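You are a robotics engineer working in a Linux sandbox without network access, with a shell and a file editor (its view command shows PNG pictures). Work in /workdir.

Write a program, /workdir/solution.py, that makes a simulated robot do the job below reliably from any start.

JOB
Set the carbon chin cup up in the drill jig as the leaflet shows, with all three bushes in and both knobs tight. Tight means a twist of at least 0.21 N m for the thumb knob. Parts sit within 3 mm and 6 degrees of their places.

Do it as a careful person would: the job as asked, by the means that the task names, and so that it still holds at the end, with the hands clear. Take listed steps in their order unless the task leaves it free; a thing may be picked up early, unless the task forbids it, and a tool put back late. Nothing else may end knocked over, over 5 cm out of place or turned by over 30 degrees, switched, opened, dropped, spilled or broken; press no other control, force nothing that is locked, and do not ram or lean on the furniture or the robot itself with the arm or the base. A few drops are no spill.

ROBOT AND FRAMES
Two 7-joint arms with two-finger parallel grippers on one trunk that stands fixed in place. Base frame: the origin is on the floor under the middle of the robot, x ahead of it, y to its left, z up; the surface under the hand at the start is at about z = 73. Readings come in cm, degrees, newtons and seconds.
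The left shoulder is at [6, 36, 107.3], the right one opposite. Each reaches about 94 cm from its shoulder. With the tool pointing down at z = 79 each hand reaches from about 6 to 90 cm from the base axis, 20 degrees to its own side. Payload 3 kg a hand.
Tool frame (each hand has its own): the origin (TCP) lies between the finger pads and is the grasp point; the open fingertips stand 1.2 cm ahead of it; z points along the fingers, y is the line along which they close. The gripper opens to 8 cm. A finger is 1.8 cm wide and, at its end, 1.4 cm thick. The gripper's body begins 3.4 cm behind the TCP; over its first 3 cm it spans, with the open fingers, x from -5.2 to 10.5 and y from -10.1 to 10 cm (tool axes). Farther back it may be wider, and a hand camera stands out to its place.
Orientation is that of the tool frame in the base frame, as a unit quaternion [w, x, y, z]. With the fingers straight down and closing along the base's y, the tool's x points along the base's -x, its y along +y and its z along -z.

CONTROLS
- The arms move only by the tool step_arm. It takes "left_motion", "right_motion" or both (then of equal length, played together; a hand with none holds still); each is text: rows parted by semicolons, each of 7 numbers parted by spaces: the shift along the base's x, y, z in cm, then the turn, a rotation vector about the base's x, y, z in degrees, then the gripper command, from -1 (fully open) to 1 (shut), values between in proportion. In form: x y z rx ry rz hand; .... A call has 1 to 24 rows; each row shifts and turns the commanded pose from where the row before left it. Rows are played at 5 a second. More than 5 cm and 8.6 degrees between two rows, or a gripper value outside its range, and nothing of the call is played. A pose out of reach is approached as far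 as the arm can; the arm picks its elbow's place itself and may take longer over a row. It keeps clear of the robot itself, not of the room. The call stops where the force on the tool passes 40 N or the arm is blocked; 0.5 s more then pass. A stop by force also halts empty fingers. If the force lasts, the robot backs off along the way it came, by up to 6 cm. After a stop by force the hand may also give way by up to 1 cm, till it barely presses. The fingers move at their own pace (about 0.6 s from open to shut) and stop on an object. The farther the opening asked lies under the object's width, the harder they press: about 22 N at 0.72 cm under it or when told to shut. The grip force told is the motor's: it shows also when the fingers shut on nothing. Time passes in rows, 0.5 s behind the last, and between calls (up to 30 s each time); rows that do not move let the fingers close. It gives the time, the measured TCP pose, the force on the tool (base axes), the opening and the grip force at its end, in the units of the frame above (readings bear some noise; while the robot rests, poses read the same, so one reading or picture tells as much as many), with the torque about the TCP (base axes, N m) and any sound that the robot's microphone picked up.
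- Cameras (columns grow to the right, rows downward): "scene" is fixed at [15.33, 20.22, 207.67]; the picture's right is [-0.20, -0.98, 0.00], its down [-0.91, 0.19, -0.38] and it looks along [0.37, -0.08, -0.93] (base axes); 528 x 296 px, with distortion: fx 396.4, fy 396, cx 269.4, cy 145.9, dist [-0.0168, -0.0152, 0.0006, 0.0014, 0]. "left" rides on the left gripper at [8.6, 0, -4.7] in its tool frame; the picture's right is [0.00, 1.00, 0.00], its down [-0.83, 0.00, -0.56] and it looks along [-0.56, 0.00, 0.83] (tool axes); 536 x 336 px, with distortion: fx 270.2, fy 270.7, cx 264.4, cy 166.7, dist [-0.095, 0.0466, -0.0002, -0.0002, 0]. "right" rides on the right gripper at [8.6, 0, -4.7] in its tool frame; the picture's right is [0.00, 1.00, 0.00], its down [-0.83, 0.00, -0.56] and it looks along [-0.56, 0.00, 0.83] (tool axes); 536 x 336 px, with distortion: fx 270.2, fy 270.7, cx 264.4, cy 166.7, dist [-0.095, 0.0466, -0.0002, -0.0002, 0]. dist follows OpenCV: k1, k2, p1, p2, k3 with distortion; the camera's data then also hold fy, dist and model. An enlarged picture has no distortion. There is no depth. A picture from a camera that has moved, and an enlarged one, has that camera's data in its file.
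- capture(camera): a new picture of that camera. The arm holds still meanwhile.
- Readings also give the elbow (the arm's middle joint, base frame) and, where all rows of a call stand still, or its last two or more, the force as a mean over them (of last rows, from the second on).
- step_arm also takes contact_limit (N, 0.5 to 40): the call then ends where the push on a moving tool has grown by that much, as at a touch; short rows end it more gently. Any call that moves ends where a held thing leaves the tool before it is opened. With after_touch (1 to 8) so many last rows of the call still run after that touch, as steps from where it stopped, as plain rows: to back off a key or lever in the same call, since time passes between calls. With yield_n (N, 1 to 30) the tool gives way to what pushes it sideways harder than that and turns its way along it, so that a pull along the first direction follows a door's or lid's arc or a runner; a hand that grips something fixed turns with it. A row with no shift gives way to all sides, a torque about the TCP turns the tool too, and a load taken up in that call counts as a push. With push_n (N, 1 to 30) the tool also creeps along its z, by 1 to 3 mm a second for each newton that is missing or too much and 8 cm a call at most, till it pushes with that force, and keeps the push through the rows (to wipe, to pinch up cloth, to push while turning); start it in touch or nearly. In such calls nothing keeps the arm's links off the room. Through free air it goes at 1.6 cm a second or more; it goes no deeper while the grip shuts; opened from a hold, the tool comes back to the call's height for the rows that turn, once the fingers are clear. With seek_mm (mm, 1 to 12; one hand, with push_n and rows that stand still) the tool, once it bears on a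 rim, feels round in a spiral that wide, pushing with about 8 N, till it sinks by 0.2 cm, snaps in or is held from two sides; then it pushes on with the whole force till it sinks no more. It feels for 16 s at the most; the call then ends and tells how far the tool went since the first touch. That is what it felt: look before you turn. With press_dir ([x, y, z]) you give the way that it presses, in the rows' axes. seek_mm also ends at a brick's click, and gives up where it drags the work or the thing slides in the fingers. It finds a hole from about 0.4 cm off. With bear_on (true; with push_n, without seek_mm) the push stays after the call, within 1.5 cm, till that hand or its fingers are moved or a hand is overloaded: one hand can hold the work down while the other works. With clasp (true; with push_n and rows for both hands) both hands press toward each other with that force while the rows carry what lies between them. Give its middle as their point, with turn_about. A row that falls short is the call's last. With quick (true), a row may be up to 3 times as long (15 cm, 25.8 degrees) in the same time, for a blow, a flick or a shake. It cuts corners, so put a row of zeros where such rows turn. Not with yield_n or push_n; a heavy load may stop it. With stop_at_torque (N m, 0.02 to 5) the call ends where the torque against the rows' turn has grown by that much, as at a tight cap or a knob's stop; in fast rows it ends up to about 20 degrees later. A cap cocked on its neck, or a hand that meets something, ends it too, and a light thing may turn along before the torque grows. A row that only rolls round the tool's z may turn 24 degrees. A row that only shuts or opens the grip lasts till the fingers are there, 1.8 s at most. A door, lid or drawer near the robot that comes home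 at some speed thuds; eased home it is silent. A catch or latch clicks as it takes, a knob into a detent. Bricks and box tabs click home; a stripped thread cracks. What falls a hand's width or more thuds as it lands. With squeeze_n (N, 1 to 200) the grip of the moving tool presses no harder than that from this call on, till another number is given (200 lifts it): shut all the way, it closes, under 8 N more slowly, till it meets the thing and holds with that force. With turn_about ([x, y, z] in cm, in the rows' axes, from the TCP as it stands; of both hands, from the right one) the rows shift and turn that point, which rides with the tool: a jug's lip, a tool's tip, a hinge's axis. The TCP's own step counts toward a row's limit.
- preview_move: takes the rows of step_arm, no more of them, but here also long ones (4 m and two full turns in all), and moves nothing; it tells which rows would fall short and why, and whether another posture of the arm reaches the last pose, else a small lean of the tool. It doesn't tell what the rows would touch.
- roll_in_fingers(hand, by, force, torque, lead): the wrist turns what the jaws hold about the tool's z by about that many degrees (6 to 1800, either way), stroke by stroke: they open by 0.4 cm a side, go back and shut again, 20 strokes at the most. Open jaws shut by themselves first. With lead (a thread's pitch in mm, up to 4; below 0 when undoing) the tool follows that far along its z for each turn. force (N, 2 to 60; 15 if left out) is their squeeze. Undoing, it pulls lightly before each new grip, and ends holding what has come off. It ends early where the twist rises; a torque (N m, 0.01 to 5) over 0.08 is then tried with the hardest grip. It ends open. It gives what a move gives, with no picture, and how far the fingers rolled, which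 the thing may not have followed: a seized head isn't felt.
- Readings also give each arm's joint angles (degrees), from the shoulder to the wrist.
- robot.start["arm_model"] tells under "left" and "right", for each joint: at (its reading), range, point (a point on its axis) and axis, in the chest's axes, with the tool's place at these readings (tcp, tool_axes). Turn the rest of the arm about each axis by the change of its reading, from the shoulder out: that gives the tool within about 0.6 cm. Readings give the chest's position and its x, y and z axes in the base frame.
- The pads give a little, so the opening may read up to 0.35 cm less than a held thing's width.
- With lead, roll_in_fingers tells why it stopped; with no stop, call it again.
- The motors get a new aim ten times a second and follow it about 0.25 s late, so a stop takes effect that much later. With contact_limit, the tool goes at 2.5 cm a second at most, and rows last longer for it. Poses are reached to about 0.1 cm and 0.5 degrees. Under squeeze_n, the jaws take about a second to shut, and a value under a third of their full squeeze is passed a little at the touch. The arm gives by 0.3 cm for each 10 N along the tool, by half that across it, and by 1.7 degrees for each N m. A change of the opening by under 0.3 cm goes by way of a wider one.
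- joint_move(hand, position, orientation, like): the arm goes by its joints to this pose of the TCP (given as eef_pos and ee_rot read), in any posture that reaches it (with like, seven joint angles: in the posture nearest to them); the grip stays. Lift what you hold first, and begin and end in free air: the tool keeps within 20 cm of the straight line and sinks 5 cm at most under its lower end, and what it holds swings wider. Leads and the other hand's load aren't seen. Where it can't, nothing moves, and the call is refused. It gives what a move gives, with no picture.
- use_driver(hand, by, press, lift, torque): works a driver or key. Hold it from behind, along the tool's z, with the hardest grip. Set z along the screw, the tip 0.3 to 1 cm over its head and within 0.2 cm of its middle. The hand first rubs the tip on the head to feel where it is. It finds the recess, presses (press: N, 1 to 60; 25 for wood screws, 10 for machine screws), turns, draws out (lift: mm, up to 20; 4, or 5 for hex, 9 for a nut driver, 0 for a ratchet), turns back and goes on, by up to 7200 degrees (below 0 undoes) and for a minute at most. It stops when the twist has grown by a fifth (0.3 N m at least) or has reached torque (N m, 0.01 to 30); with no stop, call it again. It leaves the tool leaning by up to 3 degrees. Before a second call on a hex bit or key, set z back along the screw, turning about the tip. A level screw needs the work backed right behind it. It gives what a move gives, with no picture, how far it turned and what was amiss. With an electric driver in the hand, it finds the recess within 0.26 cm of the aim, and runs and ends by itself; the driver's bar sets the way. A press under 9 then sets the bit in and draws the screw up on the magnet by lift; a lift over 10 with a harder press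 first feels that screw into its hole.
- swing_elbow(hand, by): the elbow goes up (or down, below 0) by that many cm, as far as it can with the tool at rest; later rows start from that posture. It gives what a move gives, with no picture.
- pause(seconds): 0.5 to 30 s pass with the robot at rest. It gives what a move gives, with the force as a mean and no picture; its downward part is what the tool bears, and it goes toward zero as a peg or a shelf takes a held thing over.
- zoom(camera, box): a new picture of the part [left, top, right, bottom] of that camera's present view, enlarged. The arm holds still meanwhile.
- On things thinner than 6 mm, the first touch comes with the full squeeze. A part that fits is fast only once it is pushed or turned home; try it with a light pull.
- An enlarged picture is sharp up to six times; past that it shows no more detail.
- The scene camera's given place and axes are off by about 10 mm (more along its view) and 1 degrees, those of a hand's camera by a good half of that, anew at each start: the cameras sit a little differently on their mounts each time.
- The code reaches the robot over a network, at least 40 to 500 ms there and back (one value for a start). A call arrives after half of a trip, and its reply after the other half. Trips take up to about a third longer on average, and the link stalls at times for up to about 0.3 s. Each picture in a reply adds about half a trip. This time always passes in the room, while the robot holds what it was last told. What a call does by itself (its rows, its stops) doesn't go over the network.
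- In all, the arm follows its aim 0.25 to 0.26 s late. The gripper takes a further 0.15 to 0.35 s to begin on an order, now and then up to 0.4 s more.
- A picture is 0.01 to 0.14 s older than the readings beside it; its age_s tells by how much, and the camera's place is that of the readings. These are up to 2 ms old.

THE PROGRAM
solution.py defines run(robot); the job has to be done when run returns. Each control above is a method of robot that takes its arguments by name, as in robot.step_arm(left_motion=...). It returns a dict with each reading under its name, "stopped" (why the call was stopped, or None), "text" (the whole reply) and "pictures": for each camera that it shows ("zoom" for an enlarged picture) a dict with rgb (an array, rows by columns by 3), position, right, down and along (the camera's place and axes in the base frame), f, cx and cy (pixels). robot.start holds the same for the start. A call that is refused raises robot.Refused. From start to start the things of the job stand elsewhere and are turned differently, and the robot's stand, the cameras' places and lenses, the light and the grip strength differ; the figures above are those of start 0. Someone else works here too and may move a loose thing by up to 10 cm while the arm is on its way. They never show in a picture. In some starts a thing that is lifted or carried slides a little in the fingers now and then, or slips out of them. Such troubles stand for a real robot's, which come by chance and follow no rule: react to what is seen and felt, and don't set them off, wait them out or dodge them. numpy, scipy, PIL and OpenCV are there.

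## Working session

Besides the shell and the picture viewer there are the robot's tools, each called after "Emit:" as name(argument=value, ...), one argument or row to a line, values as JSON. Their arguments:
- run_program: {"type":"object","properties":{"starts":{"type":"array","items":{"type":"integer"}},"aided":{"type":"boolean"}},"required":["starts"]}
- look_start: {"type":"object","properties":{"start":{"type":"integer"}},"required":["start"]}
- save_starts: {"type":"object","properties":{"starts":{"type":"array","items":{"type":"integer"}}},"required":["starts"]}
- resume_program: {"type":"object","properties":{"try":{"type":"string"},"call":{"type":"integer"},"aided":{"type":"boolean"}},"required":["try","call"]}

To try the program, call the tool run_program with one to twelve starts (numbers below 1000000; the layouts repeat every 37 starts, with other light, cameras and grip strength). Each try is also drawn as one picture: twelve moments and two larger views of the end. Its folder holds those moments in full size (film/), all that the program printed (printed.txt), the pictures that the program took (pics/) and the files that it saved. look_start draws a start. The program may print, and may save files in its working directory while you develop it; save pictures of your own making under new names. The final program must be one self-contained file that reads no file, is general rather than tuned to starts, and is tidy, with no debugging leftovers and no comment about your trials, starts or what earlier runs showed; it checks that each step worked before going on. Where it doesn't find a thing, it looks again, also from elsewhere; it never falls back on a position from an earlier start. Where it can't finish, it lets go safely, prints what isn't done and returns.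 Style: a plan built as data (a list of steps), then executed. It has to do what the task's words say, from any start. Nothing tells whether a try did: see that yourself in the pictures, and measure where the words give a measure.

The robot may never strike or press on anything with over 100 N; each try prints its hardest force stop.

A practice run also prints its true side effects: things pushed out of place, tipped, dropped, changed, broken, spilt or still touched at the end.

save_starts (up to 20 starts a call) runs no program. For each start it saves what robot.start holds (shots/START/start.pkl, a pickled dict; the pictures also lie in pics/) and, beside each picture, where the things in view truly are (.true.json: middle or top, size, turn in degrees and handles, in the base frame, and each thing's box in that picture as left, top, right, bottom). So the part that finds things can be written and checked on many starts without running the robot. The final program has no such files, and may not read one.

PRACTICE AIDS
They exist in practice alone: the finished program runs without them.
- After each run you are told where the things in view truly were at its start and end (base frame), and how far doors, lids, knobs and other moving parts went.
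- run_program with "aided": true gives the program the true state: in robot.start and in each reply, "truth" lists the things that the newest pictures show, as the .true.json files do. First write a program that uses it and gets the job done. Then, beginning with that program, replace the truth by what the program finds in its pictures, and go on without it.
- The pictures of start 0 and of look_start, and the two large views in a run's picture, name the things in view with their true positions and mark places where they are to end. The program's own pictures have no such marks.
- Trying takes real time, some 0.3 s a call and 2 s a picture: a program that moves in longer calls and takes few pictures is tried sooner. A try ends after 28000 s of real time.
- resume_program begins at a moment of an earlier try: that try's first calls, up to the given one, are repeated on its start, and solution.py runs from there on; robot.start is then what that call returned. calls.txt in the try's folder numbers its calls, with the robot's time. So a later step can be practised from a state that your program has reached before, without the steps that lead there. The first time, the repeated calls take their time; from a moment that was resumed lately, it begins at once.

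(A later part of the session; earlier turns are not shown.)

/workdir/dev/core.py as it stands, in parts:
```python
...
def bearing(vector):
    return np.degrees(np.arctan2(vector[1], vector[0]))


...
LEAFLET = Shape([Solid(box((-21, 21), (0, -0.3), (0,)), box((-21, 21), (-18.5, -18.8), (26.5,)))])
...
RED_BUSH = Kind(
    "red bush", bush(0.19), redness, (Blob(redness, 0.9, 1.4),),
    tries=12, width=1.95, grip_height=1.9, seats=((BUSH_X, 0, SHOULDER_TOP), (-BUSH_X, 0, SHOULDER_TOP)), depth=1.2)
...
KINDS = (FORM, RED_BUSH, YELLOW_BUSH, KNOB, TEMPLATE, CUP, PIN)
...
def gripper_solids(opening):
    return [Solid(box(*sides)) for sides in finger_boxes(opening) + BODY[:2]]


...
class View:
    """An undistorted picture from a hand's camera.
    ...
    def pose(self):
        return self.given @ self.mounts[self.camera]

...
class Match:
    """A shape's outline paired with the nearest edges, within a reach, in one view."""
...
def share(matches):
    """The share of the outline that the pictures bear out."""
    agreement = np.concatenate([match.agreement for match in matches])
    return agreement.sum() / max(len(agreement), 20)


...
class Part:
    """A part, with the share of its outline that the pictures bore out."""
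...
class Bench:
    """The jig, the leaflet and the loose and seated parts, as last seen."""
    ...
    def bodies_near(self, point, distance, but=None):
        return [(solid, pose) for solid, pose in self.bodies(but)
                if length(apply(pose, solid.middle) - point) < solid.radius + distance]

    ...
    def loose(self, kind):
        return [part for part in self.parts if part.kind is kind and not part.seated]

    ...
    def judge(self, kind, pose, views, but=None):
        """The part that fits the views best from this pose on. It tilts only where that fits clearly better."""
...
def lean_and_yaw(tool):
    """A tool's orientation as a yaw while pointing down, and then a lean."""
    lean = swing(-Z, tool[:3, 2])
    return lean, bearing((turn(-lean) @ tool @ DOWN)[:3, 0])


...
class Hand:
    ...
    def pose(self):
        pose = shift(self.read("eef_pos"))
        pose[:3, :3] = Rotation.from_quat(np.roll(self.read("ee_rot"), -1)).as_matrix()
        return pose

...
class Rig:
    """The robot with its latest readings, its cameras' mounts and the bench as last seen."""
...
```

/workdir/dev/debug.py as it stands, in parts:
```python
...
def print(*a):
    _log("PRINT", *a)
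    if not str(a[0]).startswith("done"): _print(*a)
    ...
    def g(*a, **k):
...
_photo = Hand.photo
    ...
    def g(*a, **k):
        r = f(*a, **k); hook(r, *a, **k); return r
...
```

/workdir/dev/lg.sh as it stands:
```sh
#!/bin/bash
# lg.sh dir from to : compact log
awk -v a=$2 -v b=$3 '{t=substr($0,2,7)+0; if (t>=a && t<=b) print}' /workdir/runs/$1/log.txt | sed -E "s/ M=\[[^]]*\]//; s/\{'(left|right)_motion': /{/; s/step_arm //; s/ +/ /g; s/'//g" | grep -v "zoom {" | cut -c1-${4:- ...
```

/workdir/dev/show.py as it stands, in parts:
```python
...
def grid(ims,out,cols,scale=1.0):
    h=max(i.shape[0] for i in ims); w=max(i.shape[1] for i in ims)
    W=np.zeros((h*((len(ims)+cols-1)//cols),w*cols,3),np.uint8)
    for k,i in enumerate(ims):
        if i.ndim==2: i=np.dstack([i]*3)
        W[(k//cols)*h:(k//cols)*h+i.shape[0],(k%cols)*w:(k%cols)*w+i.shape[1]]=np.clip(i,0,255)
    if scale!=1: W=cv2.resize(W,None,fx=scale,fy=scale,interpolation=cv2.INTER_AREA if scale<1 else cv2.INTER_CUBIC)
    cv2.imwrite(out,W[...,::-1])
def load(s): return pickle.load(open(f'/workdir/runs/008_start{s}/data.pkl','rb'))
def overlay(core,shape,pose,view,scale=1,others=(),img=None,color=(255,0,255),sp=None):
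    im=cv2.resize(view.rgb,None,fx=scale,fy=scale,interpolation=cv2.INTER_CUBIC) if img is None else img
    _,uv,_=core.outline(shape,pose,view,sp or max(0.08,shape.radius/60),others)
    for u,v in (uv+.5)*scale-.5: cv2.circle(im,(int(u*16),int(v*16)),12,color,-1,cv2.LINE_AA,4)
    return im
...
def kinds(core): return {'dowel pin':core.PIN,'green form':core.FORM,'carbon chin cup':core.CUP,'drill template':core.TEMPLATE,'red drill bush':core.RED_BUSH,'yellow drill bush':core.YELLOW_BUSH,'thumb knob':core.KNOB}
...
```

Emit:
run_program(
  starts=[2,6,11,15,17,18],
  aided=true,
)

```text
start 2: the program ran to its end; ended at 877 s after 434 calls; force stops 1, the hardest at 49 N; side effects: none; picture: runs/016_start2/film.png
truly, at the start (base frame, cm): dowel pin middle [50.6, 35.5, 75.8], turned 100.0 degrees; dowel pin middle [52.2, 17.6, 75.8], turned 154.0 degrees; green form middle [68.3, 48.1, 76.1], turned 2.0 degrees; carbon chin cup middle [71.2, 38.6, 75.5], turned 180.0 degrees; drill template middle [68.1, -15.5, 74.6], turned -86.0 degrees; red drill bush middle [55.3, -32.7, 73.9], turned -163.0 degrees; yellow drill bush middle [72.3, 8.3, 75.2], turned -117.0 degrees; red drill bush middle [48.2, -25.0, 75.2], turned 120.0 degrees; thumb knob middle [43.6, 14.5, 74.2], turned 146.0 degrees; thumb knob middle [75.1, -18.6, 75.1], turned -85.0 degrees; drill jig base middle [59.3, 12.0, 78.7], turned -90.0 degrees; drill jig kit board middle [60.8, 12.0, 74.2], turned -90.0 degrees
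truly, at the end (base frame, cm): dowel pin middle [59.3, 5.6, 76.5], turned 145.0 degrees; dowel pin middle [59.3, 18.4, 76.5], turned 96.0 degrees; green form middle [59.4, 12.0, 78.2], turned -90.0 degrees; carbon chin cup middle [59.4, 12.0, 79.2], turned 90.0 degrees; drill template middle [59.3, 12.0, 81.6], turned -90.0 degrees; red drill bush middle [55.3, -32.7, 73.9], turned -163.0 degrees; yellow drill bush middle [59.4, 12.0, 82.2], turned -147.0 degrees; red drill bush middle [59.4, 14.7, 82.2], turned 11.0 degrees; thumb knob middle [43.6, 14.5, 74.2], turned 146.0 degrees; thumb knob middle [75.1, -18.6, 75.1], turned -85.0 degrees
right red bush into the template: the red bush has moved
right red bush into the template: the red bush has moved
right red bush into the template: the red bush has moved
right red bush into the template: the red bush has moved
right red bush into the template: the red bush has moved
right red bush into the template: the red bush has moved
not done: right red bush into the template; left knob on its stud; left knob run down; left knob tight; right knob on its stud; right knob run down; right knob tight; whole jig checked
t=877 calls=434 cpu=235

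start 6: the program ran to its end; ended at 397 s after 227 calls; force stops 0; side effects: none; picture: runs/016_start6/film.png
truly, at the start (base frame, cm): dowel pin middle [54.9, 18.7, 75.8], turned -43.0 degrees; dowel pin middle [77.7, -6.3, 75.8], turned 69.0 degrees; green form middle [81.7, 16.5, 76.1], turned 73.0 degrees; carbon chin cup middle [71.7, 31.5, 75.5], turned 24.0 degrees; drill template middle [84.3, -28.3, 74.6], turned 36.0 degrees; red drill bush middle [58.2, -13.3, 75.2], turned -72.0 degrees; yellow drill bush middle [64.5, -23.0, 75.2], turned 36.0 degrees; red drill bush middle [56.8, -34.7, 75.2], turned 109.0 degrees; thumb knob middle [60.5, -7.4, 75.1], turned 76.0 degrees; thumb knob middle [82.5, -2.9, 75.1], turned 136.0 degrees; drill jig base middle [69.3, 2.0, 78.7], turned -90.0 degrees; drill jig kit board middle [70.8, 2.0, 74.2], turned -90.0 degrees; drill jig leaflet middle [101.7, 7.2, 86.3], turned -87.0 degrees
truly, at the end (base frame, cm): dowel pin middle [69.3, -4.4, 76.5], turned -163.0 degrees; dowel pin middle [69.3, 8.4, 76.5], turned 70.0 degrees; green form middle [81.7, 16.5, 76.1], turned 73.0 degrees; carbon chin cup middle [71.7, 31.5, 75.5], turned 24.0 degrees; drill template middle [84.3, -28.3, 74.6], turned 36.0 degrees; red drill bush middle [58.2, -13.3, 75.2], turned -72.0 degrees; yellow drill bush middle [64.5, -23.0, 75.2], turned 36.0 degrees; red drill bush middle [56.8, -34.7, 75.2], turned 109.0 degrees; thumb knob middle [60.5, -7.4, 75.1], turned 76.0 degrees; thumb knob middle [82.5, -2.9, 75.1], turned 136.0 degrees
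form over the pins: there is no way to grip the green form
form over the pins: there is no way to grip the green form
form over the pins: there is no way to grip the green form
form over the pins: there is no way to grip the green form
form over the pins: there is no way to grip the green form
form over the pins: there is no way to grip the green form
not done: form over the pins; chin cup on the form; template on the posts; left red bush into the template; yellow bush into the template; right red bush into the template; left knob on its stud; left knob run down; left knob tight; right knob on its stud; right knob run down; right knob tight; whole jig checked
t=397 calls=227 cpu=189

start 11: the program ran to its end; ended at 998 s after 493 calls; force stops 0; side effects: jig knob1 on the floor; picture: runs/016_start11/film.png
truly, at the start (base frame, cm): dowel pin middle [74.5, 3.3, 75.8], turned 160.0 degrees; dowel pin middle [76.3, 26.5, 75.8], turned -101.0 degrees; green form middle [77.5, 38.8, 76.1], turned 95.0 degrees; carbon chin cup middle [48.2, 4.4, 75.2], turned -127.0 degrees; drill template middle [77.0, -26.7, 74.6], turned -104.0 degrees; red drill bush middle [46.4, -6.0, 74.2], turned 12.0 degrees; yellow drill bush middle [77.8, 0.9, 75.2], turned 1.0 degrees; red drill bush middle [50.0, -12.2, 75.2], turned -24.0 degrees; thumb knob middle [78.6, 10.8, 75.1], turned 26.0 degrees; thumb knob middle [48.7, -29.5, 74.4], turned -71.0 degrees; drill jig base middle [64.3, 7.0, 78.7], turned -90.0 degrees; drill jig kit board middle [65.8, 7.0, 74.2], turned -90.0 degrees
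truly, at the end (base frame, cm): dowel pin middle [64.3, 13.4, 76.5], turned -83.0 degrees; dowel pin middle [64.3, 0.6, 76.5], turned -107.0 degrees; green form middle [64.3, 7.1, 78.2], turned 90.0 degrees; carbon chin cup middle [64.2, 7.1, 79.2], turned -89.0 degrees; drill template middle [64.3, 7.0, 81.6], turned -90.0 degrees; yellow drill bush middle [64.2, 7.1, 82.2], turned -44.0 degrees; thumb knob middle [64.3, 16.8, 83.3], turned -63.0 degrees; thumb knob middle [72.6, -11.6, 1.6], turned 90.0 degrees; drill jig base middle [64.3, 7.0, 78.7], turned -90.0 degrees; drill jig kit board middle [65.8, 7.0, 74.2], turned -90.0 degrees
right dowel pin into the base: the dowel pin left the fingers
form over the pins: the green form left the fingers
the knob took a twist of 0.33 N m
right knob on its stud: the thumb knob has moved
right knob on its stud: the thumb knob left the fingers
right knob on its stud: step_arm was refused: row 1 steps farther than a row can; nothing moved
right knob on its stud: step_arm was refused: row 1 steps farther than a row can; nothing moved
right knob on its stud: step_arm was refused: row 1 steps farther than a row can; nothing moved
right knob on its stud: step_arm was refused: row 1 steps farther than a row can; nothing moved
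not done: right knob on its stud; right knob run down; right knob tight; whole jig checked
t=997 calls=487 cpu=167

start 15: the program ran to its end; ended at 661 s after 341 calls; force stops 0; side effects: none; picture: runs/016_start15/film.png
truly, at the start (base frame, cm): dowel pin middle [48.3, 22.9, 74.8], turned -35.0 degrees; dowel pin middle [46.6, 5.0, 74.8], turned 144.0 degrees; green form middle [58.1, 39.6, 76.1], turned 27.0 degrees; carbon chin cup middle [64.6, 27.6, 75.5], turned -95.0 degrees; drill template middle [76.3, -22.5, 74.6], turned -90.0 degrees; red drill bush middle [82.6, -22.4, 74.2], turned 135.0 degrees; yellow drill bush middle [56.2, -41.2, 74.3], turned -107.0 degrees; red drill bush middle [74.1, 3.2, 75.2], turned -89.0 degrees; thumb knob middle [51.0, 12.4, 75.1], turned -157.0 degrees; thumb knob middle [48.1, -9.8, 74.1], turned -135.0 degrees; drill jig base middle [64.3, 2.0, 78.7], turned -90.0 degrees; drill jig kit board middle [65.8, 2.0, 74.2], turned -90.0 degrees
truly, at the end (base frame, cm): dowel pin middle [64.3, -4.4, 76.5], turned -50.0 degrees; dowel pin middle [64.3, 8.4, 76.5], turned 130.0 degrees; green form middle [64.3, 2.1, 78.2], turned -90.0 degrees; carbon chin cup middle [64.4, 1.9, 79.2], turned -89.0 degrees; drill template middle [64.3, 2.0, 81.6], turned -90.0 degrees; red drill bush middle [82.6, -22.4, 74.2], turned 135.0 degrees; yellow drill bush middle [55.7, 3.4, 74.9], turned 138.0 degrees; red drill bush middle [64.4, 4.7, 82.2], turned -12.0 degrees; thumb knob middle [51.0, 12.4, 75.1], turned -157.0 degrees; thumb knob middle [48.1, -9.8, 74.1], turned -135.0 degrees
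yellow bush into the template: the yellow bush has moved
yellow bush into the template: the yellow bush left the fingers
yellow bush into the template: there is no way to grip the yellow bush
yellow bush into the template: there is no way to grip the yellow bush
yellow bush into the template: there is no way to grip the yellow bush
yellow bush into the template: there is no way to grip the yellow bush
not done: yellow bush into the template; right red bush into the template; left knob on its stud; left knob run down; left knob tight; right knob on its stud; right knob run down; right knob tight; whole jig checked
t=661 calls=341 cpu=196

start 17: the program ran to its end; ended at 686 s after 455 calls; force stops 0; side effects: none; picture: runs/016_start17/film.png
truly, at the start (base frame, cm): dowel pin middle [68.9, 48.0, 75.8], turned 69.0 degrees; dowel pin middle [54.9, -0.9, 75.8], turned -91.0 degrees; green form middle [81.7, 47.5, 76.1], turned -96.0 degrees; carbon chin cup middle [56.3, 40.1, 75.5], turned -56.0 degrees; drill template middle [67.2, -24.1, 74.6], turned 90.0 degrees; red drill bush middle [53.9, 6.1, 74.2], turned 160.0 degrees; yellow drill bush middle [56.3, -20.5, 75.2], turned 25.0 degrees; red drill bush middle [51.9, 16.1, 74.2], turned 134.0 degrees; thumb knob middle [68.3, -4.3, 75.1], turned 37.0 degrees; thumb knob middle [52.9, -8.5, 74.6], turned -121.0 degrees; drill jig base middle [69.3, 12.0, 78.7], turned -90.0 degrees; drill jig kit board middle [70.8, 12.0, 74.2], turned -90.0 degrees
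truly, at the end (base frame, cm): dowel pin middle [69.3, 18.5, 76.5], turned 40.0 degrees; dowel pin middle [69.3, 5.7, 76.5], turned 2.0 degrees; green form middle [69.3, 12.1, 78.2], turned -90.0 degrees; carbon chin cup middle [69.4, 12.1, 79.2], turned -89.0 degrees; drill template middle [69.3, 12.1, 81.6], turned 90.0 degrees; red drill bush middle [53.9, 6.1, 74.2], turned 160.0 degrees; yellow drill bush middle [56.3, -20.5, 75.2], turned 25.0 degrees; red drill bush middle [69.2, 14.7, 82.2], turned 72.0 degrees; thumb knob middle [68.3, -4.3, 75.1], turned 37.0 degrees; drill jig base middle [69.3, 12.0, 78.7], turned -90.0 degrees; drill jig kit board middle [70.8, 12.0, 74.2], turned -90.0 degrees
right dowel pin into the base: the dowel pin is not where it was seen
right dowel pin into the base: the dowel pin is not where it was seen
template on the posts: the drill template left the fingers
yellow bush into the template: step_arm was refused: row 1 steps farther than a row can; nothing moved
yellow bush into the template: step_arm was refused: row 1 steps farther than a row can; nothing moved
yellow bush into the template: step_arm was refused: row 1 steps farther than a row can; nothing moved
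yellow bush into the template: step_arm was refused: row 1 steps farther than a row can; nothing moved
yellow bush into the template: step_arm was refused: row 1 steps farther than a row can; nothing moved
yellow bush into the template: step_arm was refused: row 1 steps farther than a row can; nothing moved
not done: yellow bush into the template; right red bush into the template; left knob on its stud; left knob run down; left knob tight; right knob on its stud; right knob run down; right knob tight; whole jig checked
t=686 calls=449 cpu=242

start 18: the program ran to its end; ended at 1426 s after 520 calls; force stops 0; side effects: none; picture: runs/016_start18/film.png
truly, at the start (base frame, cm): dowel pin middle [76.0, 41.4, 75.8], turned 144.0 degrees; dowel pin middle [54.1, 10.8, 74.8], turned 101.0 degrees; green form middle [68.3, 56.5, 75.8], turned -178.0 degrees; carbon chin cup middle [68.3, 42.9, 75.5], turned 132.0 degrees; drill template middle [83.4, -13.4, 74.6], turned -113.0 degrees; red drill bush middle [68.7, -6.5, 75.2], turned -78.0 degrees; yellow drill bush middle [70.6, -2.9, 75.2], turned -26.0 degrees; red drill bush middle [83.6, 13.1, 75.2], turned 176.0 degrees; thumb knob middle [59.2, 8.5, 75.1], turned 92.0 degrees; thumb knob middle [62.5, -23.8, 74.6], turned -138.0 degrees; drill jig base middle [69.3, 17.0, 78.7], turned -90.0 degrees; drill jig kit board middle [70.8, 17.0, 74.2], turned -90.0 degrees
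truly, at the end (base frame, cm): dowel pin middle [69.3, 23.4, 76.5], turned 101.0 degrees; dowel pin middle [69.3, 10.6, 76.5], turned -167.0 degrees; green form middle [69.3, 17.0, 78.2], turned 90.0 degrees; carbon chin cup middle [69.3, 17.0, 79.2], turned 91.0 degrees; drill template middle [69.3, 17.0, 81.6], turned -90.0 degrees; red drill bush middle [69.3, 14.3, 82.2], turned -109.0 degrees; yellow drill bush middle [69.3, 17.1, 82.2], turned 19.0 degrees; red drill bush middle [69.3, 19.8, 82.2], turned 132.0 degrees; thumb knob middle [69.3, 26.8, 83.3], turned 16.0 degrees; thumb knob middle [69.3, 7.2, 83.3], turned -64.0 degrees; drill jig base middle [69.3, 17.0, 78.7], turned -90.0 degrees; drill jig kit board middle [70.8, 17.0, 74.2], turned -90.0 degrees; drill jig leaflet middle [102.1, 17.1, 86.3], turned -87.0 degrees
template on the posts: the drill template left the fingers
the knob took a twist of 0.35 N m
right knob on its stud: the thumb knob left the fingers
the knob took a twist of 0.34 N m
t=1423 calls=519 cpu=171
```

```bash
cd /workdir; grep -n "STOP.*force\|STOP.*40\|passed" runs/016_start2/log.txt | cut -c1-300; grep -n "PRINT" runs/016_start2/log.txt | cut -c1-120 | head -14
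```

```text
400:[  428.7 # 235]         . step_arm {'left_motion': 17} T([ 50.26 -21.56  86.47] yaw=-144 lean=[-13.  -1.]) w=8.00 g=0 F=[ 2.5  1.6 -1.3] M=[-0.18  0.38  0.36] q=[ 31  43  24  94 -14  36 -86] STOP row 10 (left hand): the force on the tool passed its limit at 49 N (the readings are from after the 
48:[   66.8 #  38] PRINT done: jig found
151:[  181.0 #  97] PRINT done: left dowel pin into the base
208:[  239.0 # 127] PRINT done: right dowel pin into the base
264:[  296.0 # 157] PRINT done: form over the pins
319:[  351.3 # 186] PRINT done: chin cup on the form
374:[  406.1 # 215] PRINT done: template on the posts
513:[  549.1 # 302] PRINT done: left red bush into the template
568:[  604.6 # 331] PRINT done: yellow bush into the template
595:[  640.0 # 343] PRINT right red bush into the template: the red bush has moved
622:[  682.7 # 355] PRINT right red bush into the template: the red bush has moved
649:[  724.5 # 367] PRINT right red bush into the template: the red bush has moved
681:[  769.6 # 383] PRINT right red bush into the template: the red bush has moved
724:[  820.8 # 408] PRINT right red bush into the template: the red bush has moved
765:[  869.1 # 432] PRINT right red bush into the template: the red bush has moved
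```

```bash
cd /workdir; sed -n 375,430p runs/016_start2/log.txt | sed -E "s/ M=\[[^]]*\]//; s/\{'(left|right)_motion': /{/; s/step_arm //; s/ +/ /g; s/'//g" | grep -v "zoom {" | cut -c1-330; echo; dev/lg.sh 016_start2 604 641 330
```

```text
[ 406.1 # 215] > seat red bush P([59.32 14.68 80.99] yaw=89.8 tilt=0)
[ 406.1 # 215] > loose_part red bush P([59.32 14.68 80.99] yaw=89.8 tilt=0)
[ 406.1 # 215] < loose_part <red bush mid=[ 48.14 -25.04 75.22] tilt=0 yaw=0 sc=0.65 err=[-0.06 -0.04 0.02] ttilt=0 tyaw=121.0> cpu=0.0
[ 406.1 # 215] > inspect <red bush mid=[ 48.14 -25.04 75.22] tilt=0 yaw=0 sc=0.65 err=[-0.06 -0.04 0.02] ttilt=0 tyaw=121.0> [left, right]
[ 406.1 # 215] > travel right T([ 54. -32.02 100. ] yaw=0 lean=[ 0. -0.])
[ 414.7 # 216] . {20} T([ 53.99 -32.11 99.87] yaw=-0 lean=[-0. 0.]) w=7.99 g=0 F=[ 0.2 0.4 -0.1] q=[ 9 -6 -4 137 -1 49 5] 
[ 414.7 # 217] . NO REACH left [T([ 48.14 -22.29 86.6 ] yaw=-90 lean=[-2. -0.])]
[ 414.7 # 218] . NO REACH left [T([ 48.85 -22.38 86.6 ] yaw=-105 lean=[-2. 0.])]
[ 414.7 # 219] > travel left T([ 47.42 -22.38 86.6 ] yaw=-75 lean=[-2. -0.])
[ 418.9 # 220] . {23} T([ 48.47 -17.06 101.83] yaw=-77 lean=[-4. -0.]) w=8.00 g=0 F=[ 0. -0.1 0. ] q=[ 30 26 25 94 -10 59 -20] 
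[ 418.9 # 220] ! travel: the left arm fell short
[ 418.9 # 221] . NO REACH left [T([ 49.51 -22.65 86.6 ] yaw=-120 lean=[-2. 1.])]
[ 418.9 # 222] . NO REACH left [T([ 46.76 -22.65 86.6 ] yaw=-60 lean=[-2. -1.])]
[ 418.9 # 223] . NO REACH left [T([ 46.19 -23.09 86.6 ] yaw=-45 lean=[-1. -1.])]
[ 418.9 # 224] . NO REACH left [T([ 45.75 -23.66 86.6 ] yaw=-30 lean=[-1. -2.])]
[ 418.9 # 225] . NO REACH left [T([ 45.48 -24.33 86.6 ] yaw=-15 lean=[-0. -2.])]
[ 418.9 # 226] . NO REACH left [T([ 50.08 -23.09 86.6 ] yaw=-135 lean=[-1. 1.])]
[ 418.9 # 227] . NO REACH left [T([ 45.38 -25.04 86.6 ] yaw=0 lean=[ 0. -2.])]
[ 418.9 # 228] > travel left T([ 48.14 -19.98 85.78] yaw=-90 lean=[-14. -0.])
[ 424.2 # 229] . {13} T([ 48.16 -20.07 85.63] yaw=-90 lean=[-14. -0.]) w=8.00 g=0 F=[-0.1 -0.1 -0.8] q=[ 30 41 24 100 -12 31 -33] 
[ 424.2 # 231] . NO REACH left [T([ 48.46 -25.04 86.92] yaw=-180 lean=[ 0. -10.])]
[ 424.2 # 232] . NO REACH left [T([ 48.45 -24.95 86.92] yaw=-165 lean=[ 3. -10.])]
[ 424.2 # 233] . NO REACH left [T([ 50.52 -23.66 86.6 ] yaw=-150 lean=[-1. 2.])]
[ 424.2 # 234] > travel left T([ 48.45 -25.12 86.92] yaw=165 lean=[ -3. -10.])
[ 428.7 # 235] . {17} T([ 50.26 -21.56 86.47] yaw=-144 lean=[-13. -1.]) w=8.00 g=0 F=[ 2.5 1.6 -1.3] q=[ 31 43 24 94 -14 36 -86] STOP row 10 (left hand): the force on the tool passed its limit at 49 N (the readings are from after the stop) (hand on the other arm)
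[ 428.7 # 235] ! travel: the left arm was stopped on its way
[ 428.7 # 236] > travel left T([ 43.75 -22.51 85.78] yaw=-30 lean=[ -7. -12.])
[ 433.4 # 237] . {18} T([ 43.74 -22.36 85.86] yaw=-32 lean=[ -6. -10.]) w=8.00 g=0 F=[-0.1 0.4 -0.3] q=[ 63 37 -6 102 -4 31 30] 
[ 434.3 # 238] . {1, contact_limit: 6} T([ 43.79 -22.4 85.84] yaw=-31 lean=[ -7. -10.]) w=8.00 g=0 F=[ 0.4 -0.1 -0.5] q=[ 63 37 -6 102 -4 30 31] 
[ 434.3 # 239] < search [<red bush mid=[ 48.23 -24.97 75.29] tilt=0 yaw=0 sc=0.83 err=[0.03 0.03 0.09] ttilt=0 tyaw=121.0>] cpu=2.2
[ 434.3 # 239] pic 21 inspect
[ 434.3 # 239] < inspect [<red bush mid=[ 48.23 -24.97 75.29] tilt=0 yaw=0 sc=0.83 err=[0.03 0.03 0.09] ttilt=0 tyaw=121.0>, [V, V]] cpu=3.2
[ 434.3 # 239] sits False <red bush mid=[ 48.23 -24.97 75.29] tilt=0 yaw=0 sc=0.83 err=[0.03 0.03 0.09] ttilt=0 tyaw=121.0> miss=41.76 0.1
[ 434.3 # 240] . NO REACH left [T([ 48.19 -24.91 82.74] yaw=-60 lean=[-4. -3.]), T([ 48.19 -24.91 76.74] yaw=-60 lean=[-4. -3.]), T([ 48.19 -24.91 86.74] yaw=-60 lean=[-4. -3.]), T([59.32 14.75 91.68] yaw=-90 lean=[-5. 0.]), T([59.32 14.75 83.68] yaw=-90 lean=[-5. 0.])]
[ 434.3 # 241] . NO REACH left [T([ 48.21 -24.9 82.74] yaw=-75 lean=[-5. -1.]), T([ 48.21 -24.9 76.74] yaw=-75 lean=[-5. -1.]), T([ 48.21 -24.9 86.74] yaw=-75 lean=[-5. -1.]), T([59.34 14.75 91.68] yaw=-105 lean=[-5. 1.]), T([59.34 14.75 83.68] yaw=-105 lean=[-5. 1.])]
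[ 434.3 # 242] . NO REACH left [T([ 48.18 -24.92 82.74] yaw=-45 lean=[-4. -4.]), T([ 48.18 -24.92 76.74] yaw=-45 lean=[-4. -4.]), T([ 48.18 -24.92 86.74] yaw=-45 lean=[-4. -4.]), T([59.36 14.74 91.68] yaw=-120 lean=[-4. 3.]), T([59.36 14.74 83.68] yaw=-120 lean=[-4. 3.])]
[ 434.3 # 243] . NO REACH left [T([ 48.22 -24.97 82.74] yaw=-105 lean=[-0. -0.]), T([ 48.23 -24.97 76.74] yaw=-105 lean=[-0. -0.]), T([ 48.23 -24.97 86.74] yaw=-105 lean=[-0. -0.]), T([59.32 14.68 91.69] yaw=-75 lean=[ 0. -0.]), T([59.32 14.68 83.69] yaw=-75 lean=[ 0. -0.])]
[ 434.3 # 244] . NO REACH left [T([ 48.22 -24.97 82.74] yaw=-90 lean=[-0. -0.]), T([ 48.23 -24.97 76.74] yaw=-90 lean=[-0. -0.]), T([ 48.23 -24.97 86.74] yaw=-90 lean=[-0. -0.]), T([59.32 14.68 91.69] yaw=-60 lean=[ 0. -0.]), T([59.32 14.68 83.69] yaw=-60 lean=[ 0. -0.])]
[ 434.3 # 245] . NO REACH left [T([ 48.21 -24.95 82.24] yaw=-60 lean=[-4. -3.]), T([ 48.21 -24.95 76.24] yaw=-60 lean=[-4. -3.]), T([ 48.21 -24.95 86.24] yaw=-60 lean=[-4. -3.]), T([ 59.22 -12. 84.19] yaw=-60 lean=[-4. -2.]), T([ 59.22 -12. 76.19] yaw=-60 lean=[-4. -2.])]
[ 434.3 # 246] . NO REACH left [T([ 48.21 -24.95 82.24] yaw=-60 lean=[-4. -3.]), T([ 48.21 -24.95 76.24] yaw=-60 lean=[-4. -3.]), T([ 48.21 -24.95 86.24] yaw=-60 lean=[-4. -3.]), T([59.23 -6. 84.19] yaw=-45 lean=[-4. -4.]), T([59.23 -6. 76.19] yaw=-45 lean=[-4. -4.])]
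[ 434.3 # 247] . NO REACH left [T([ 48.21 -24.95 82.24] yaw=-60 lean=[-4. -3.]), T([ 48.21 -24.95 76.24] yaw=-60 lean=[-4. -3.]), T([ 48.21 -24.95 86.24] yaw=-60 lean=[-4. -3.]), T([65.25 -6.01 84.19] yaw=-90 lean=[-5. 0.]), T([65.25 -6.01 76.19] yaw=-90 lean=[-5. 0.])]
[ 434.3 # 248] . NO REACH left [T([ 48.21 -24.95 82.24] yaw=-60 lean=[-4. -3.]), T([ 48.21 -24.95 76.24] yaw=-60 lean=[-4. -3.]), T([ 48.21 -24.95 86.24] yaw=-60 lean=[-4. -3.]), T([69.26 -0.03 84.19] yaw=-60 lean=[-4. -2.]), T([69.26 -0.03 76.19] yaw=-60 lean=[-4. -2.])]
[ 434.3 # 249] > pick_up <red bush mid=[ 48.23 -24.97 75.29] tilt=0 yaw=0 sc=0.83 err=[0.03 0.03 0.09] ttilt=0 tyaw=121.0> [V, V] <move left cost=3.60 pick=T([ 48.18 -24.96 76.24] yaw=165 lean=[ -3. -10.]) place=T([49.36 12. 76.18] yaw=-15 lean=[ 3. 10.])>
[ 434.3 # 249] > travel left T([ 48.18 -24.95 82.24] yaw=165 lean=[ -3. -10.])
[ 449.7 # 250] . {24} T([ 48.26 -24.78 84. ] yaw=164 lean=[ -3. -11.]) w=8.00 g=0 F=[-0.3 -1.5 -0.5] q=[ 39 49 22 85 -35 44 -119] 
[ 451.1 # 251] . {3} T([ 48.16 -24.67 82.21] yaw=164 lean=[ -3. -11.]) w=8.00 g=0 F=[-1.5 0.1 0.3] q=[ 39 51 21 85 -35 43 -118] 
[ 453.2 # 253] . {1} T([ 48.14 -24.75 82.21] yaw=164 lean=[ -3. -11.]) w=3.15 g=0 F=[-0.5 -0.3 0. ] q=[ 39 51 22 84 -35 44 -119] 
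[ 456.6 # 254] . {13, contact_limit: 5} T([ 48.12 -24.91 77.28] yaw=165 lean=[ -3. -10.]) w=3.15 g=0 F=[ 0.9 -0.7 -0.3] q=[ 40 57 20 81 -36 40 -117] 
[ 458.5 # 255] . {6, contact_limit: 4} T([ 48.13 -24.89 76.24] yaw=165 lean=[ -3. -10.]) w=3.15 g=0 F=[-0.1 -0.8 -0.2] q=[ 41 58 20 81 -37 40 -117] 
[ 459.8 # 256] . {1} T([ 48.13 -24.89 76.25] yaw=165 lean=[ -3. -10.]) w=1.86 g=35 F=[ 0. 0.2 -0.5] q=[ 41 58 20 81 -37 40 -117] 
[ 461.3 # 257] . {4} T([ 48.18 -24.9 79.24] yaw=165 lean=[ -3. -10.]) w=1.86 g=35 F=[ 0.7 0.8 -0.1] q=[ 40 54 21 82 -36 42 -118] 
[ 461.3 # 257] > put_down <move left cost=3.60 pick=T([ 48.18 -24.96 76.24] yaw=165 lean=[ -3. -10.]) place=T([49.36 12. 76.18] yaw=-15 lean=[ 3. 10.])> 0
[ 461.3 # 257] > travel left T([49.36 12. 79.18] yaw=-15 lean=[ 3. 10.])

[ 604.6 # 329] . {1} T([59.31 12.13 90.16] yaw=-75 lean=[-0. -0.]) w=7.95 g=0 F=[-0.5 0.2 -0.3] q=[ 43 20 -19 120 10 41 -58] 
[ 604.6 # 331] pic 32 put
[ 604.6 # 331] < put_down <yellow bush mid=[59.41 12. 82.26] tilt=0 yaw=-75 sc=0.76 err=[ 0.01 -0. 0.06] ttilt=0 tyaw=-147.0> cpu=2.8
[ 604.6 # 331] sits True <yellow bush mid=[59.41 12. 82.26] tilt=0 yaw=-75 sc=0.76 err=[ 0.01 -0. 0.06] ttilt=0 tyaw=-147.0> miss=0.10 0.1
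[ 604.6 # 331] PRINT done: yellow bush into the template
[ 604.6 # 331] > seat red bush P([59.3 9.28 80.99] yaw=89.8 tilt=0)
[ 604.6 # 331] > loose_part red bush P([59.3 9.28 80.99] yaw=89.8 tilt=0)
[ 604.6 # 331] < loose_part <red bush mid=[ 55.12 -32.74 73.82] tilt=84 yaw=100 sc=0.59 err=[-0.18 -0.04 -0.08] ttilt=90 tyaw=-163.0> cpu=0.0
[ 604.6 # 331] > inspect <red bush mid=[ 55.12 -32.74 73.82] tilt=84 yaw=100 sc=0.59 err=[-0.18 -0.04 -0.08] ttilt=90 tyaw=-163.0> [right, left]
[ 604.6 # 331] > travel left T([ 54. 55.98 100. ] yaw=0 lean=[ 0. -0.])
[ 613.3 # 332] . {17} T([54.16 56.22 99.95] yaw=-0 lean=[0. 0.]) w=7.95 g=0 F=[-0.2 0.2 0.5] q=[ 18 1 -40 129 0 51 -23] 
[ 615.5 # 333] . joint_move {hand: left} T([54.16 56.2 99.95] yaw=-0 lean=[0. 0.]) w=7.95 g=0 F=[-0.1 -0.6 -0.2] q=[ 18 1 -40 129 0 51 -23] 
[ 615.5 # 333] text: stops so far: 1, the hardest at 49 N
[ 615.5 # 334] > travel right T([ 56.49 -35.13 85.21] yaw=120 lean=[2. 1.])
[ 620.0 # 335] . {16} T([ 56.51 -35.17 85.3 ] yaw=120 lean=[2. 1.]) w=7.99 g=0 F=[ 0. -0.4 0. ] q=[ 14 15 -12 136 10 30 -127] 
[ 620.0 # 337] > travel right T([ 54.8 -32.83 85.53] yaw=15 lean=[-3. 10.])
[ 624.8 # 338] . {17} T([ 54.84 -32.95 85.59] yaw=15 lean=[-3. 10.]) w=7.99 g=0 F=[ 0.5 -0.1 -0.3] q=[ 37 18 -32 132 11 43 -19] 
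[ 624.8 # 339] < search [<red bush mid=[ 55.19 -32.74 73.83] tilt=90 yaw=-86 sc=0.71 err=[-0.11 -0.04 -0.07] ttilt=90 tyaw=-163.0>] cpu=0.9
[ 624.8 # 339] pic 33 inspect
[ 624.8 # 339] < inspect [<red bush mid=[ 55.19 -32.74 73.83] tilt=90 yaw=-86 sc=0.71 err=[-0.11 -0.04 -0.07] ttilt=90 tyaw=-163.0>, [V, V]] cpu=1.5
[ 624.8 # 339] sits False <red bush mid=[ 55.19 -32.74 73.83] tilt=90 yaw=-86 sc=0.71 err=[-0.11 -0.04 -0.07] ttilt=90 tyaw=-163.0> miss=43.05 90.5
[ 635.3 # 340] . joint_move {hand: left} T([54.15 56.22 99.96] yaw=-0 lean=[0. 0.]) w=7.95 g=0 F=[-0.5 -0.3 0.4] q=[ 17 1 -40 129 0 51 -23] 
[ 635.3 # 340] text: stops so far: 1, the hardest at 49 N
[ 635.3 # 341] > pick_up <red bush mid=[ 55.19 -32.74 73.83] tilt=90 yaw=-86 sc=0.71 err=[-0.11 -0.04 -0.07] ttilt=90 tyaw=-163.0> [V, V] <move right cost=15.71 pick=T([ 55.03 -32.17 74.62] yaw=-74 lean=[4. 1.]) place=T([48.71 6.01 75.8 ] yaw=-0 lean=[0. 5.])>
[ 635.3 # 341] > travel right T([ 55.03 -32.17 80.62] yaw=-74 lean=[4. 1.])
[ 640.0 # 342] . {18} T([ 55.02 -32.3 80.44] yaw=-74 lean=[4. 2.]) w=7.99 g=0 F=[0.4 0.4 0.1] q=[ 41 26 -34 135 40 30 47] 
[ 640.0 # 343] ! pick_up: the red bush has moved
[ 640.0 # 343] ! seat: the red bush has moved
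[ 640.0 # 343] PRINT right red bush into the template: the red bush has moved
[ 640.0 # 343] > recover
[ 640.0 # 343] > seat red bush P([59.3 9.28 80.99] yaw=89.8 tilt=0)
[ 640.0 # 343] > loose_part red bush P([59.3 9.28 80.99] yaw=89.8 tilt=0)
[ 640.0 # 343] < loose_part <red bush mid=[ 55.19 -32.74 73.83] tilt=90 yaw=-86 sc=0.71 err=[-0.11 -0.04 -0.07] ttilt=90 tyaw=-163.0> cpu=0.0
[ 640.0 # 343] > inspect <red bush mid=[ 55.19 -32.74 73.83] tilt=90 yaw=-86 sc=0.71 err=[-0.11 -0.04 -0.07] ttilt=90 tyaw=-163.0> [right, left]
```

```bash
cd /workdir; ls runs/016_start2/dump | tail -22 | head -8; cat dev/show.py | head -40; cat dev/sheet.py; cat dev/t_close.py | head -40
```

```text
0325_photo.pkl
0326_photo.pkl
0330_photo.pkl
0331_photo.pkl
0336_photo.pkl
0339_photo.pkl
0343_photo.pkl
0348_photo.pkl
import pickle,sys,numpy as np,cv2
def grid(ims,out,cols,scale=1.0):
    h=max(i.shape[0] for i in ims); w=max(i.shape[1] for i in ims)
    W=np.zeros((h*((len(ims)+cols-1)//cols),w*cols,3),np.uint8)
    for k,i in enumerate(ims):
        if i.ndim==2: i=np.dstack([i]*3)
        W[(k//cols)*h:(k//cols)*h+i.shape[0],(k%cols)*w:(k%cols)*w+i.shape[1]]=np.clip(i,0,255)
    if scale!=1: W=cv2.resize(W,None,fx=scale,fy=scale,interpolation=cv2.INTER_AREA if scale<1 else cv2.INTER_CUBIC)
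    cv2.imwrite(out,W[...,::-1])
def load(s): return pickle.load(open(f'/workdir/runs/008_start{s}/data.pkl','rb'))
def overlay(core,shape,pose,view,scale=1,others=(),img=None,color=(255,0,255),sp=None):
    im=cv2.resize(view.rgb,None,fx=scale,fy=scale,interpolation=cv2.INTER_CUBIC) if img is None else img
    _,uv,_=core.outline(shape,pose,view,sp or max(0.08,shape.radius/60),others)
    for u,v in (uv+.5)*scale-.5: cv2.circle(im,(int(u*16),int(v*16)),12,color,-1,cv2.LINE_AA,4)
    return im
STARTS=[2,3,4,7,8,9,11,13,14,15,17,18]
def kinds(core): return {'dowel pin':core.PIN,'green form':core.FORM,'carbon chin cup':core.CUP,'drill template':core.TEMPLATE,'red drill bush':core.RED_BUSH,'yellow drill bush':core.YELLOW_BUSH,'thumb knob':core.KNOB}
def closeups(core,starts=STARTS):
    cal=pickle.load(open('/workdir/dev/cal.pkl','rb')); out=[]
    for s in starts:
        D=load(s); jig,mounts=cal[s]; C=[d for d in D['data'] if d['tag'].startswith('close:')]
        for a,b in zip(C[::2],C[1::2]):
            name=a['tag'][6:]
            if name not in kinds(core): continue
            t=min(D['truth'][name],key=lambda t:np.linalg.norm(np.array(t['centre'])-a['P']))
            out.append((s,name,t,[core.View(d['pic'],d['hand'],mounts) for d in (a,b)]))
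    return out
def truepose(core,shape,t): return core.placed(core.turn(t['yaw']*core.Z),shape.middle,np.array(t['centre']))
def crop(core,shape,pose,view,size=260,draw=True,pad=1.15):
    c=view.project(core.apply(pose,shape.middle)); r=view.scale(core.apply(pose,shape.middle))*shape.radius*pad; k=size/(2*r)
    M=np.array([[k,0,size/2-k*c[0]],[0,k,size/2-k*c[1]]]); im=cv2.warpAffine(view.rgb,M,(size,size),flags=cv2.INTER_CUBIC)
    if draw:
        _,uv,_=core.outline(shape,pose,view,max(0.1,shape.radius/30))
        for u,v in (uv-c)*k+size/2: cv2.circle(im,(int(u*16),int(v*16)),13,(255,0,255),-1,cv2.LINE_AA,4)
    return im

def toolpose(core,p,q):
    T=core.shift(p); T[:3,:3]=core.Rotation.from_quat([*q[1:],q[0]]).as_matrix(); return T
def mkview(core,d,mounts,w=8.0):
    T=toolpose(core,d['p'],d['q'])
import sys,glob
from PIL import Image, ImageDraw
def sheet(files,out,cols=3,scale=1.0):
    ims=[Image.open(f).convert('RGB') for f in files]
    w=int(max(i.width for i in ims)*scale);h=int(max(i.height for i in ims)*scale)
    W=Image.new('RGB',(w*cols,h*((len(ims)+cols-1)//cols)))
    for k,(im,f) in enumerate(zip(ims,files)):
        im=im.resize((int(im.width*scale),int(im.height*scale)),Image.LANCZOS)
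        ImageDraw.Draw(im).text((3,3),f.split('/')[-1],fill=(255,0,255))
        W.paste(im,((k%cols)*w,(k//cols)*h))
    W.save(out)
if __name__=='__main__':
    sheet(sys.argv[4:],sys.argv[1],int(sys.argv[2]),float(sys.argv[3]))
import sys,time; sys.path.insert(0,'/workdir/dev')
from show import *; import core; from core import *
np.set_printoptions(precision=2,suppress=True,linewidth=200)
cal=pickle.load(open('/workdir/dev/cal.pkl','rb')); R={}
rng=np.random.default_rng(0)
for s in map(int,sys.argv[1].split(',')):
  for _,name,t,V in closeups(core,[s]):
    k=kinds(core)[name]; b=Bench(cal[s][0]); t0=time.process_time()
    f=b.search(k,b.seeds_under(np.array(t['centre'])+rng.normal(0,.3,3)),V)
    if not f: print(s,name,'MISS'); continue
    p=f[0]; e=p.middle-t['centre']; tt=min(angle(p.pose[:3,2],Z),180-angle(p.pose[:3,2],Z)) if k is PIN else angle(p.pose[:3,2],Z)
    R.setdefault(name,[]).append([length(e),abs(tt-t['tilt']),p.score,time.process_time()-t0])
    if length(e)>.2 or abs(tt-t['tilt'])>3: print(s,name,e,'tilt %.0f:%d score %.2f'%(tt,t['tilt'],p.score))
for n,r in R.items(): r=np.array(r); print(n,'mean',r.mean(0),'min score %.2f'%r[:,2].min())
```

```bash
cd /workdir; cat > dev/st.py <<'EOF'
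import sys,glob,pickle,time; sys.path.insert(0,'/workdir/dev')
from show import *; import core; from core import *
np.set_printoptions(precision=2,suppress=True,linewidth=200)
KN={k.name:k for k in KINDS}; TN=kinds(core)
def dumps(run): return sorted(int(f.split('/')[-1][:4]) for f in glob.glob(f'/workdir/runs/{run}/dump/*_photo.pkl'))
def raw(run,call): return pickle.load(open(f'/workdir/runs/{run}/dump/{call:04d}_photo.pkl','rb'))
def view(run,call):
    d=raw(run,call); g=d['given']
    pic=dict(rgb=cv2.imdecode(d['rgb'],1),f=d['f'],cx=d['centre'][0],cy=d['centre'][1],position=g[:3,3],right=g[:3,0],down=g[:3,1],along=g[:3,2])
    return View(pic,d['camera'],d['mounts'],[(s,p) for p,o,_ in d['hands'] for s in gripper_solids(round(o,1))])
class Fake:
    Refused=RuntimeError
    def preview_move(self,**k): return {'text':''}
def state(run,call):
    d=raw(run,call); r=Fake(); r.start={}
    for side,(p,o,l) in zip(('left','right'),d['hands']):
        r.start.update({side+'_eef_pos':p[:3,3],side+'_ee_rot':np.roll(Rotation.from_matrix(p[:3,:3]).as_quat(),1),side+'_gripper_width':o,side+'_joint angles':[0,0,0,100,0,50,-45]})
    rig=Rig(r); rig.mounts=d['mounts']; b=rig.bench=Bench(d['jig']); b.leaflet=[(LEAFLET.solids[0],p) for p in d['leaflet']]
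    b.parts=[Part(KN[n],p,s,se) for n,p,s,se in d['parts']]
    for h,(p,o,l) in zip(rig.hands,d['hands']):
        if l: h.load=Part(KN[l[0]],l[1],1.0)
    rig.truth=d['truth']
    return rig
def D(x):
    if isinstance(x,Part): return f"<{x.kind.name} {x.middle} ax={x.pose[:3,2]} yaw={bearing(x.pose[:3,0]):.0f} sc={x.score:.2f}>"
    if isinstance(x,Move): return f"<move {x.hand.side} {x.cost:.2f} pick={D(x.pick)} place={D(x.place)} target ax={x.target[:3,2]}>"
    l,y=lean_and_yaw(x); return f"T({x[:3,3]} yaw={y:.0f} lean={l[:2].round()})"
def pics(views,parts=(),out='/workdir/pics/a.png',cols=3,scale=1):
    ims=[]
    for v in views:
        im=v.rgb.copy()
        for p in parts: im=overlay(core,p.kind.shape,p.pose,v,img=im,sp=max(0.15,p.kind.shape.radius/30))
        ims.append(cv2.resize(im,(536,336)))
    grid(ims,out,cols,scale)
EOF
cat > /tmp/a.py <<'EOF'
from st import *
run='016_start2'; V=[view(run,c) for c in (336,339,343)]; rig=state(run,343); b=rig.bench
part=b.loose(RED_BUSH)[0]; print(D(part))
now=b.judge(RED_BUSH,part.pose,V,part); print(D(now),[share([Match(RED_BUSH.shape,now.pose,v,0.25,b.bodies_near(part.middle,20,part))]) for v in V])
pics(V,[now])
EOF
PYTHONPATH=dev python3 /tmp/a.py
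```

```text
Traceback (most recent call last):
  File "/tmp/a.py", line 1, in <module>
    from st import *
  File "/workdir/dev/st.py", line 2, in <module>
    from show import *; import core; from core import *
    ^^^^^^^^^^^^^^^^^^
  File "/workdir/dev/show.py", line 1, in <module>
    import pickle,sys,numpy as np,cv2
ModuleNotFoundError: No module named 'cv2'
```

View /workdir/pics/a.png

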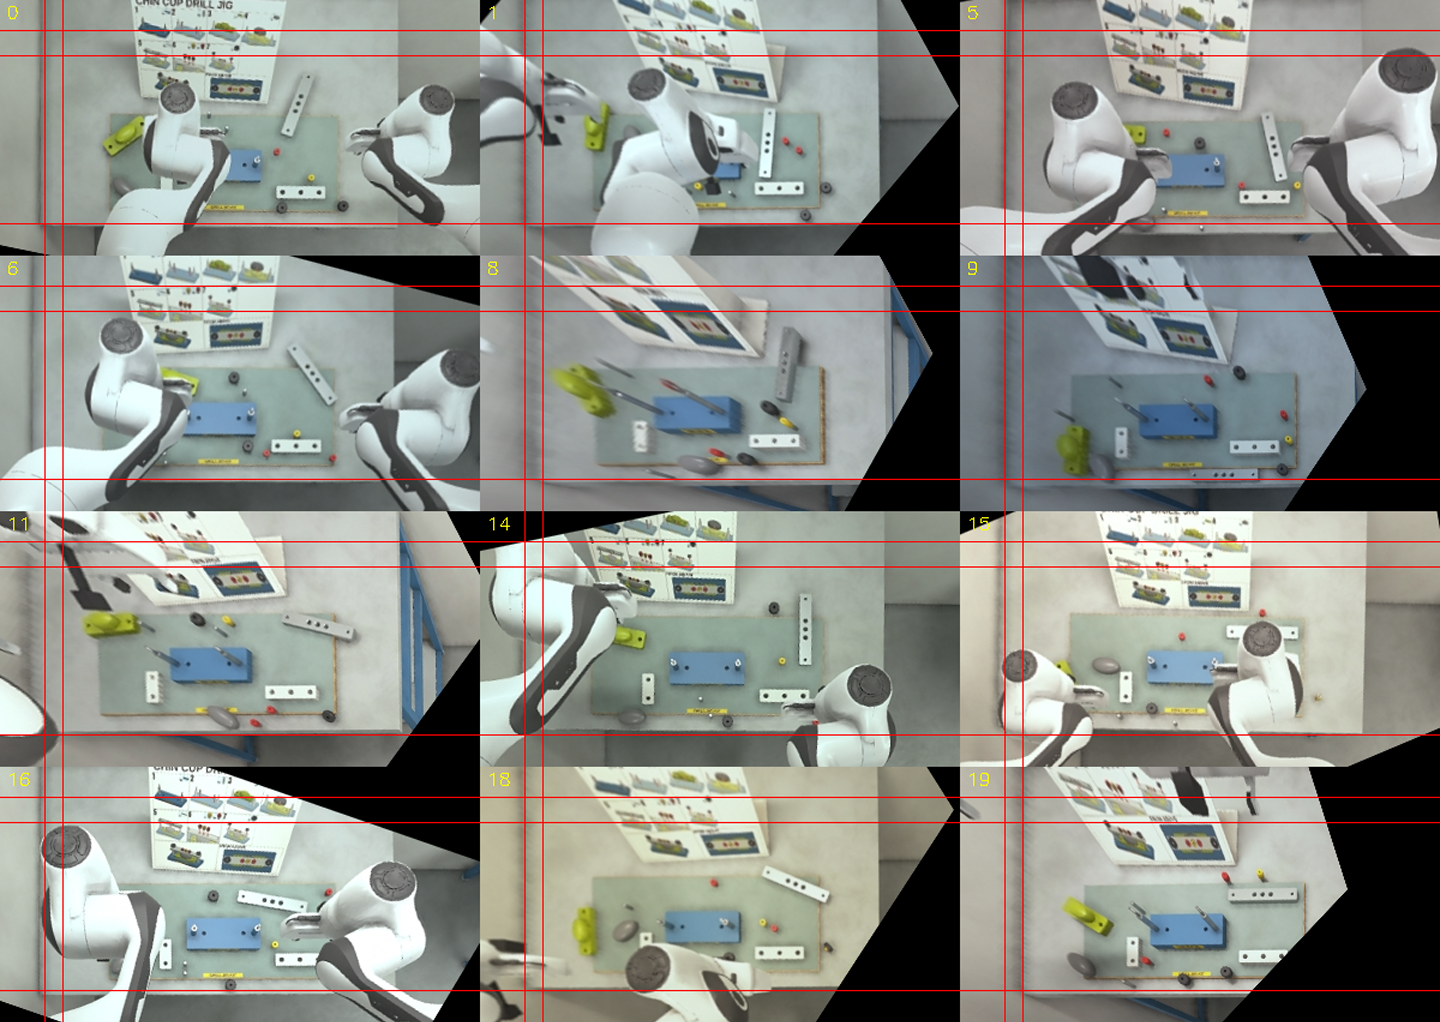

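```bash
cd /workdir; cat > dev/py <<'EOF'
#!/bin/bash
PYTHONPATH=$PYTHONPATH:/workdir/dev exec python3 "$@"
EOF
chmod +x dev/py; dev/py /tmp/a.py
```

```text
<red bush [ 55.19 -32.74  73.83] ax=[-0.28  0.96 -0.01] yaw=-86 sc=0.71>
<red bush [ 55.2  -32.74  73.83] ax=[-0.28  0.96 -0.01] yaw=-87 sc=0.57> [np.float64(0.7380647594157328), np.float64(0.5081817232625572), np.float64(0.2077626814669887)]
```

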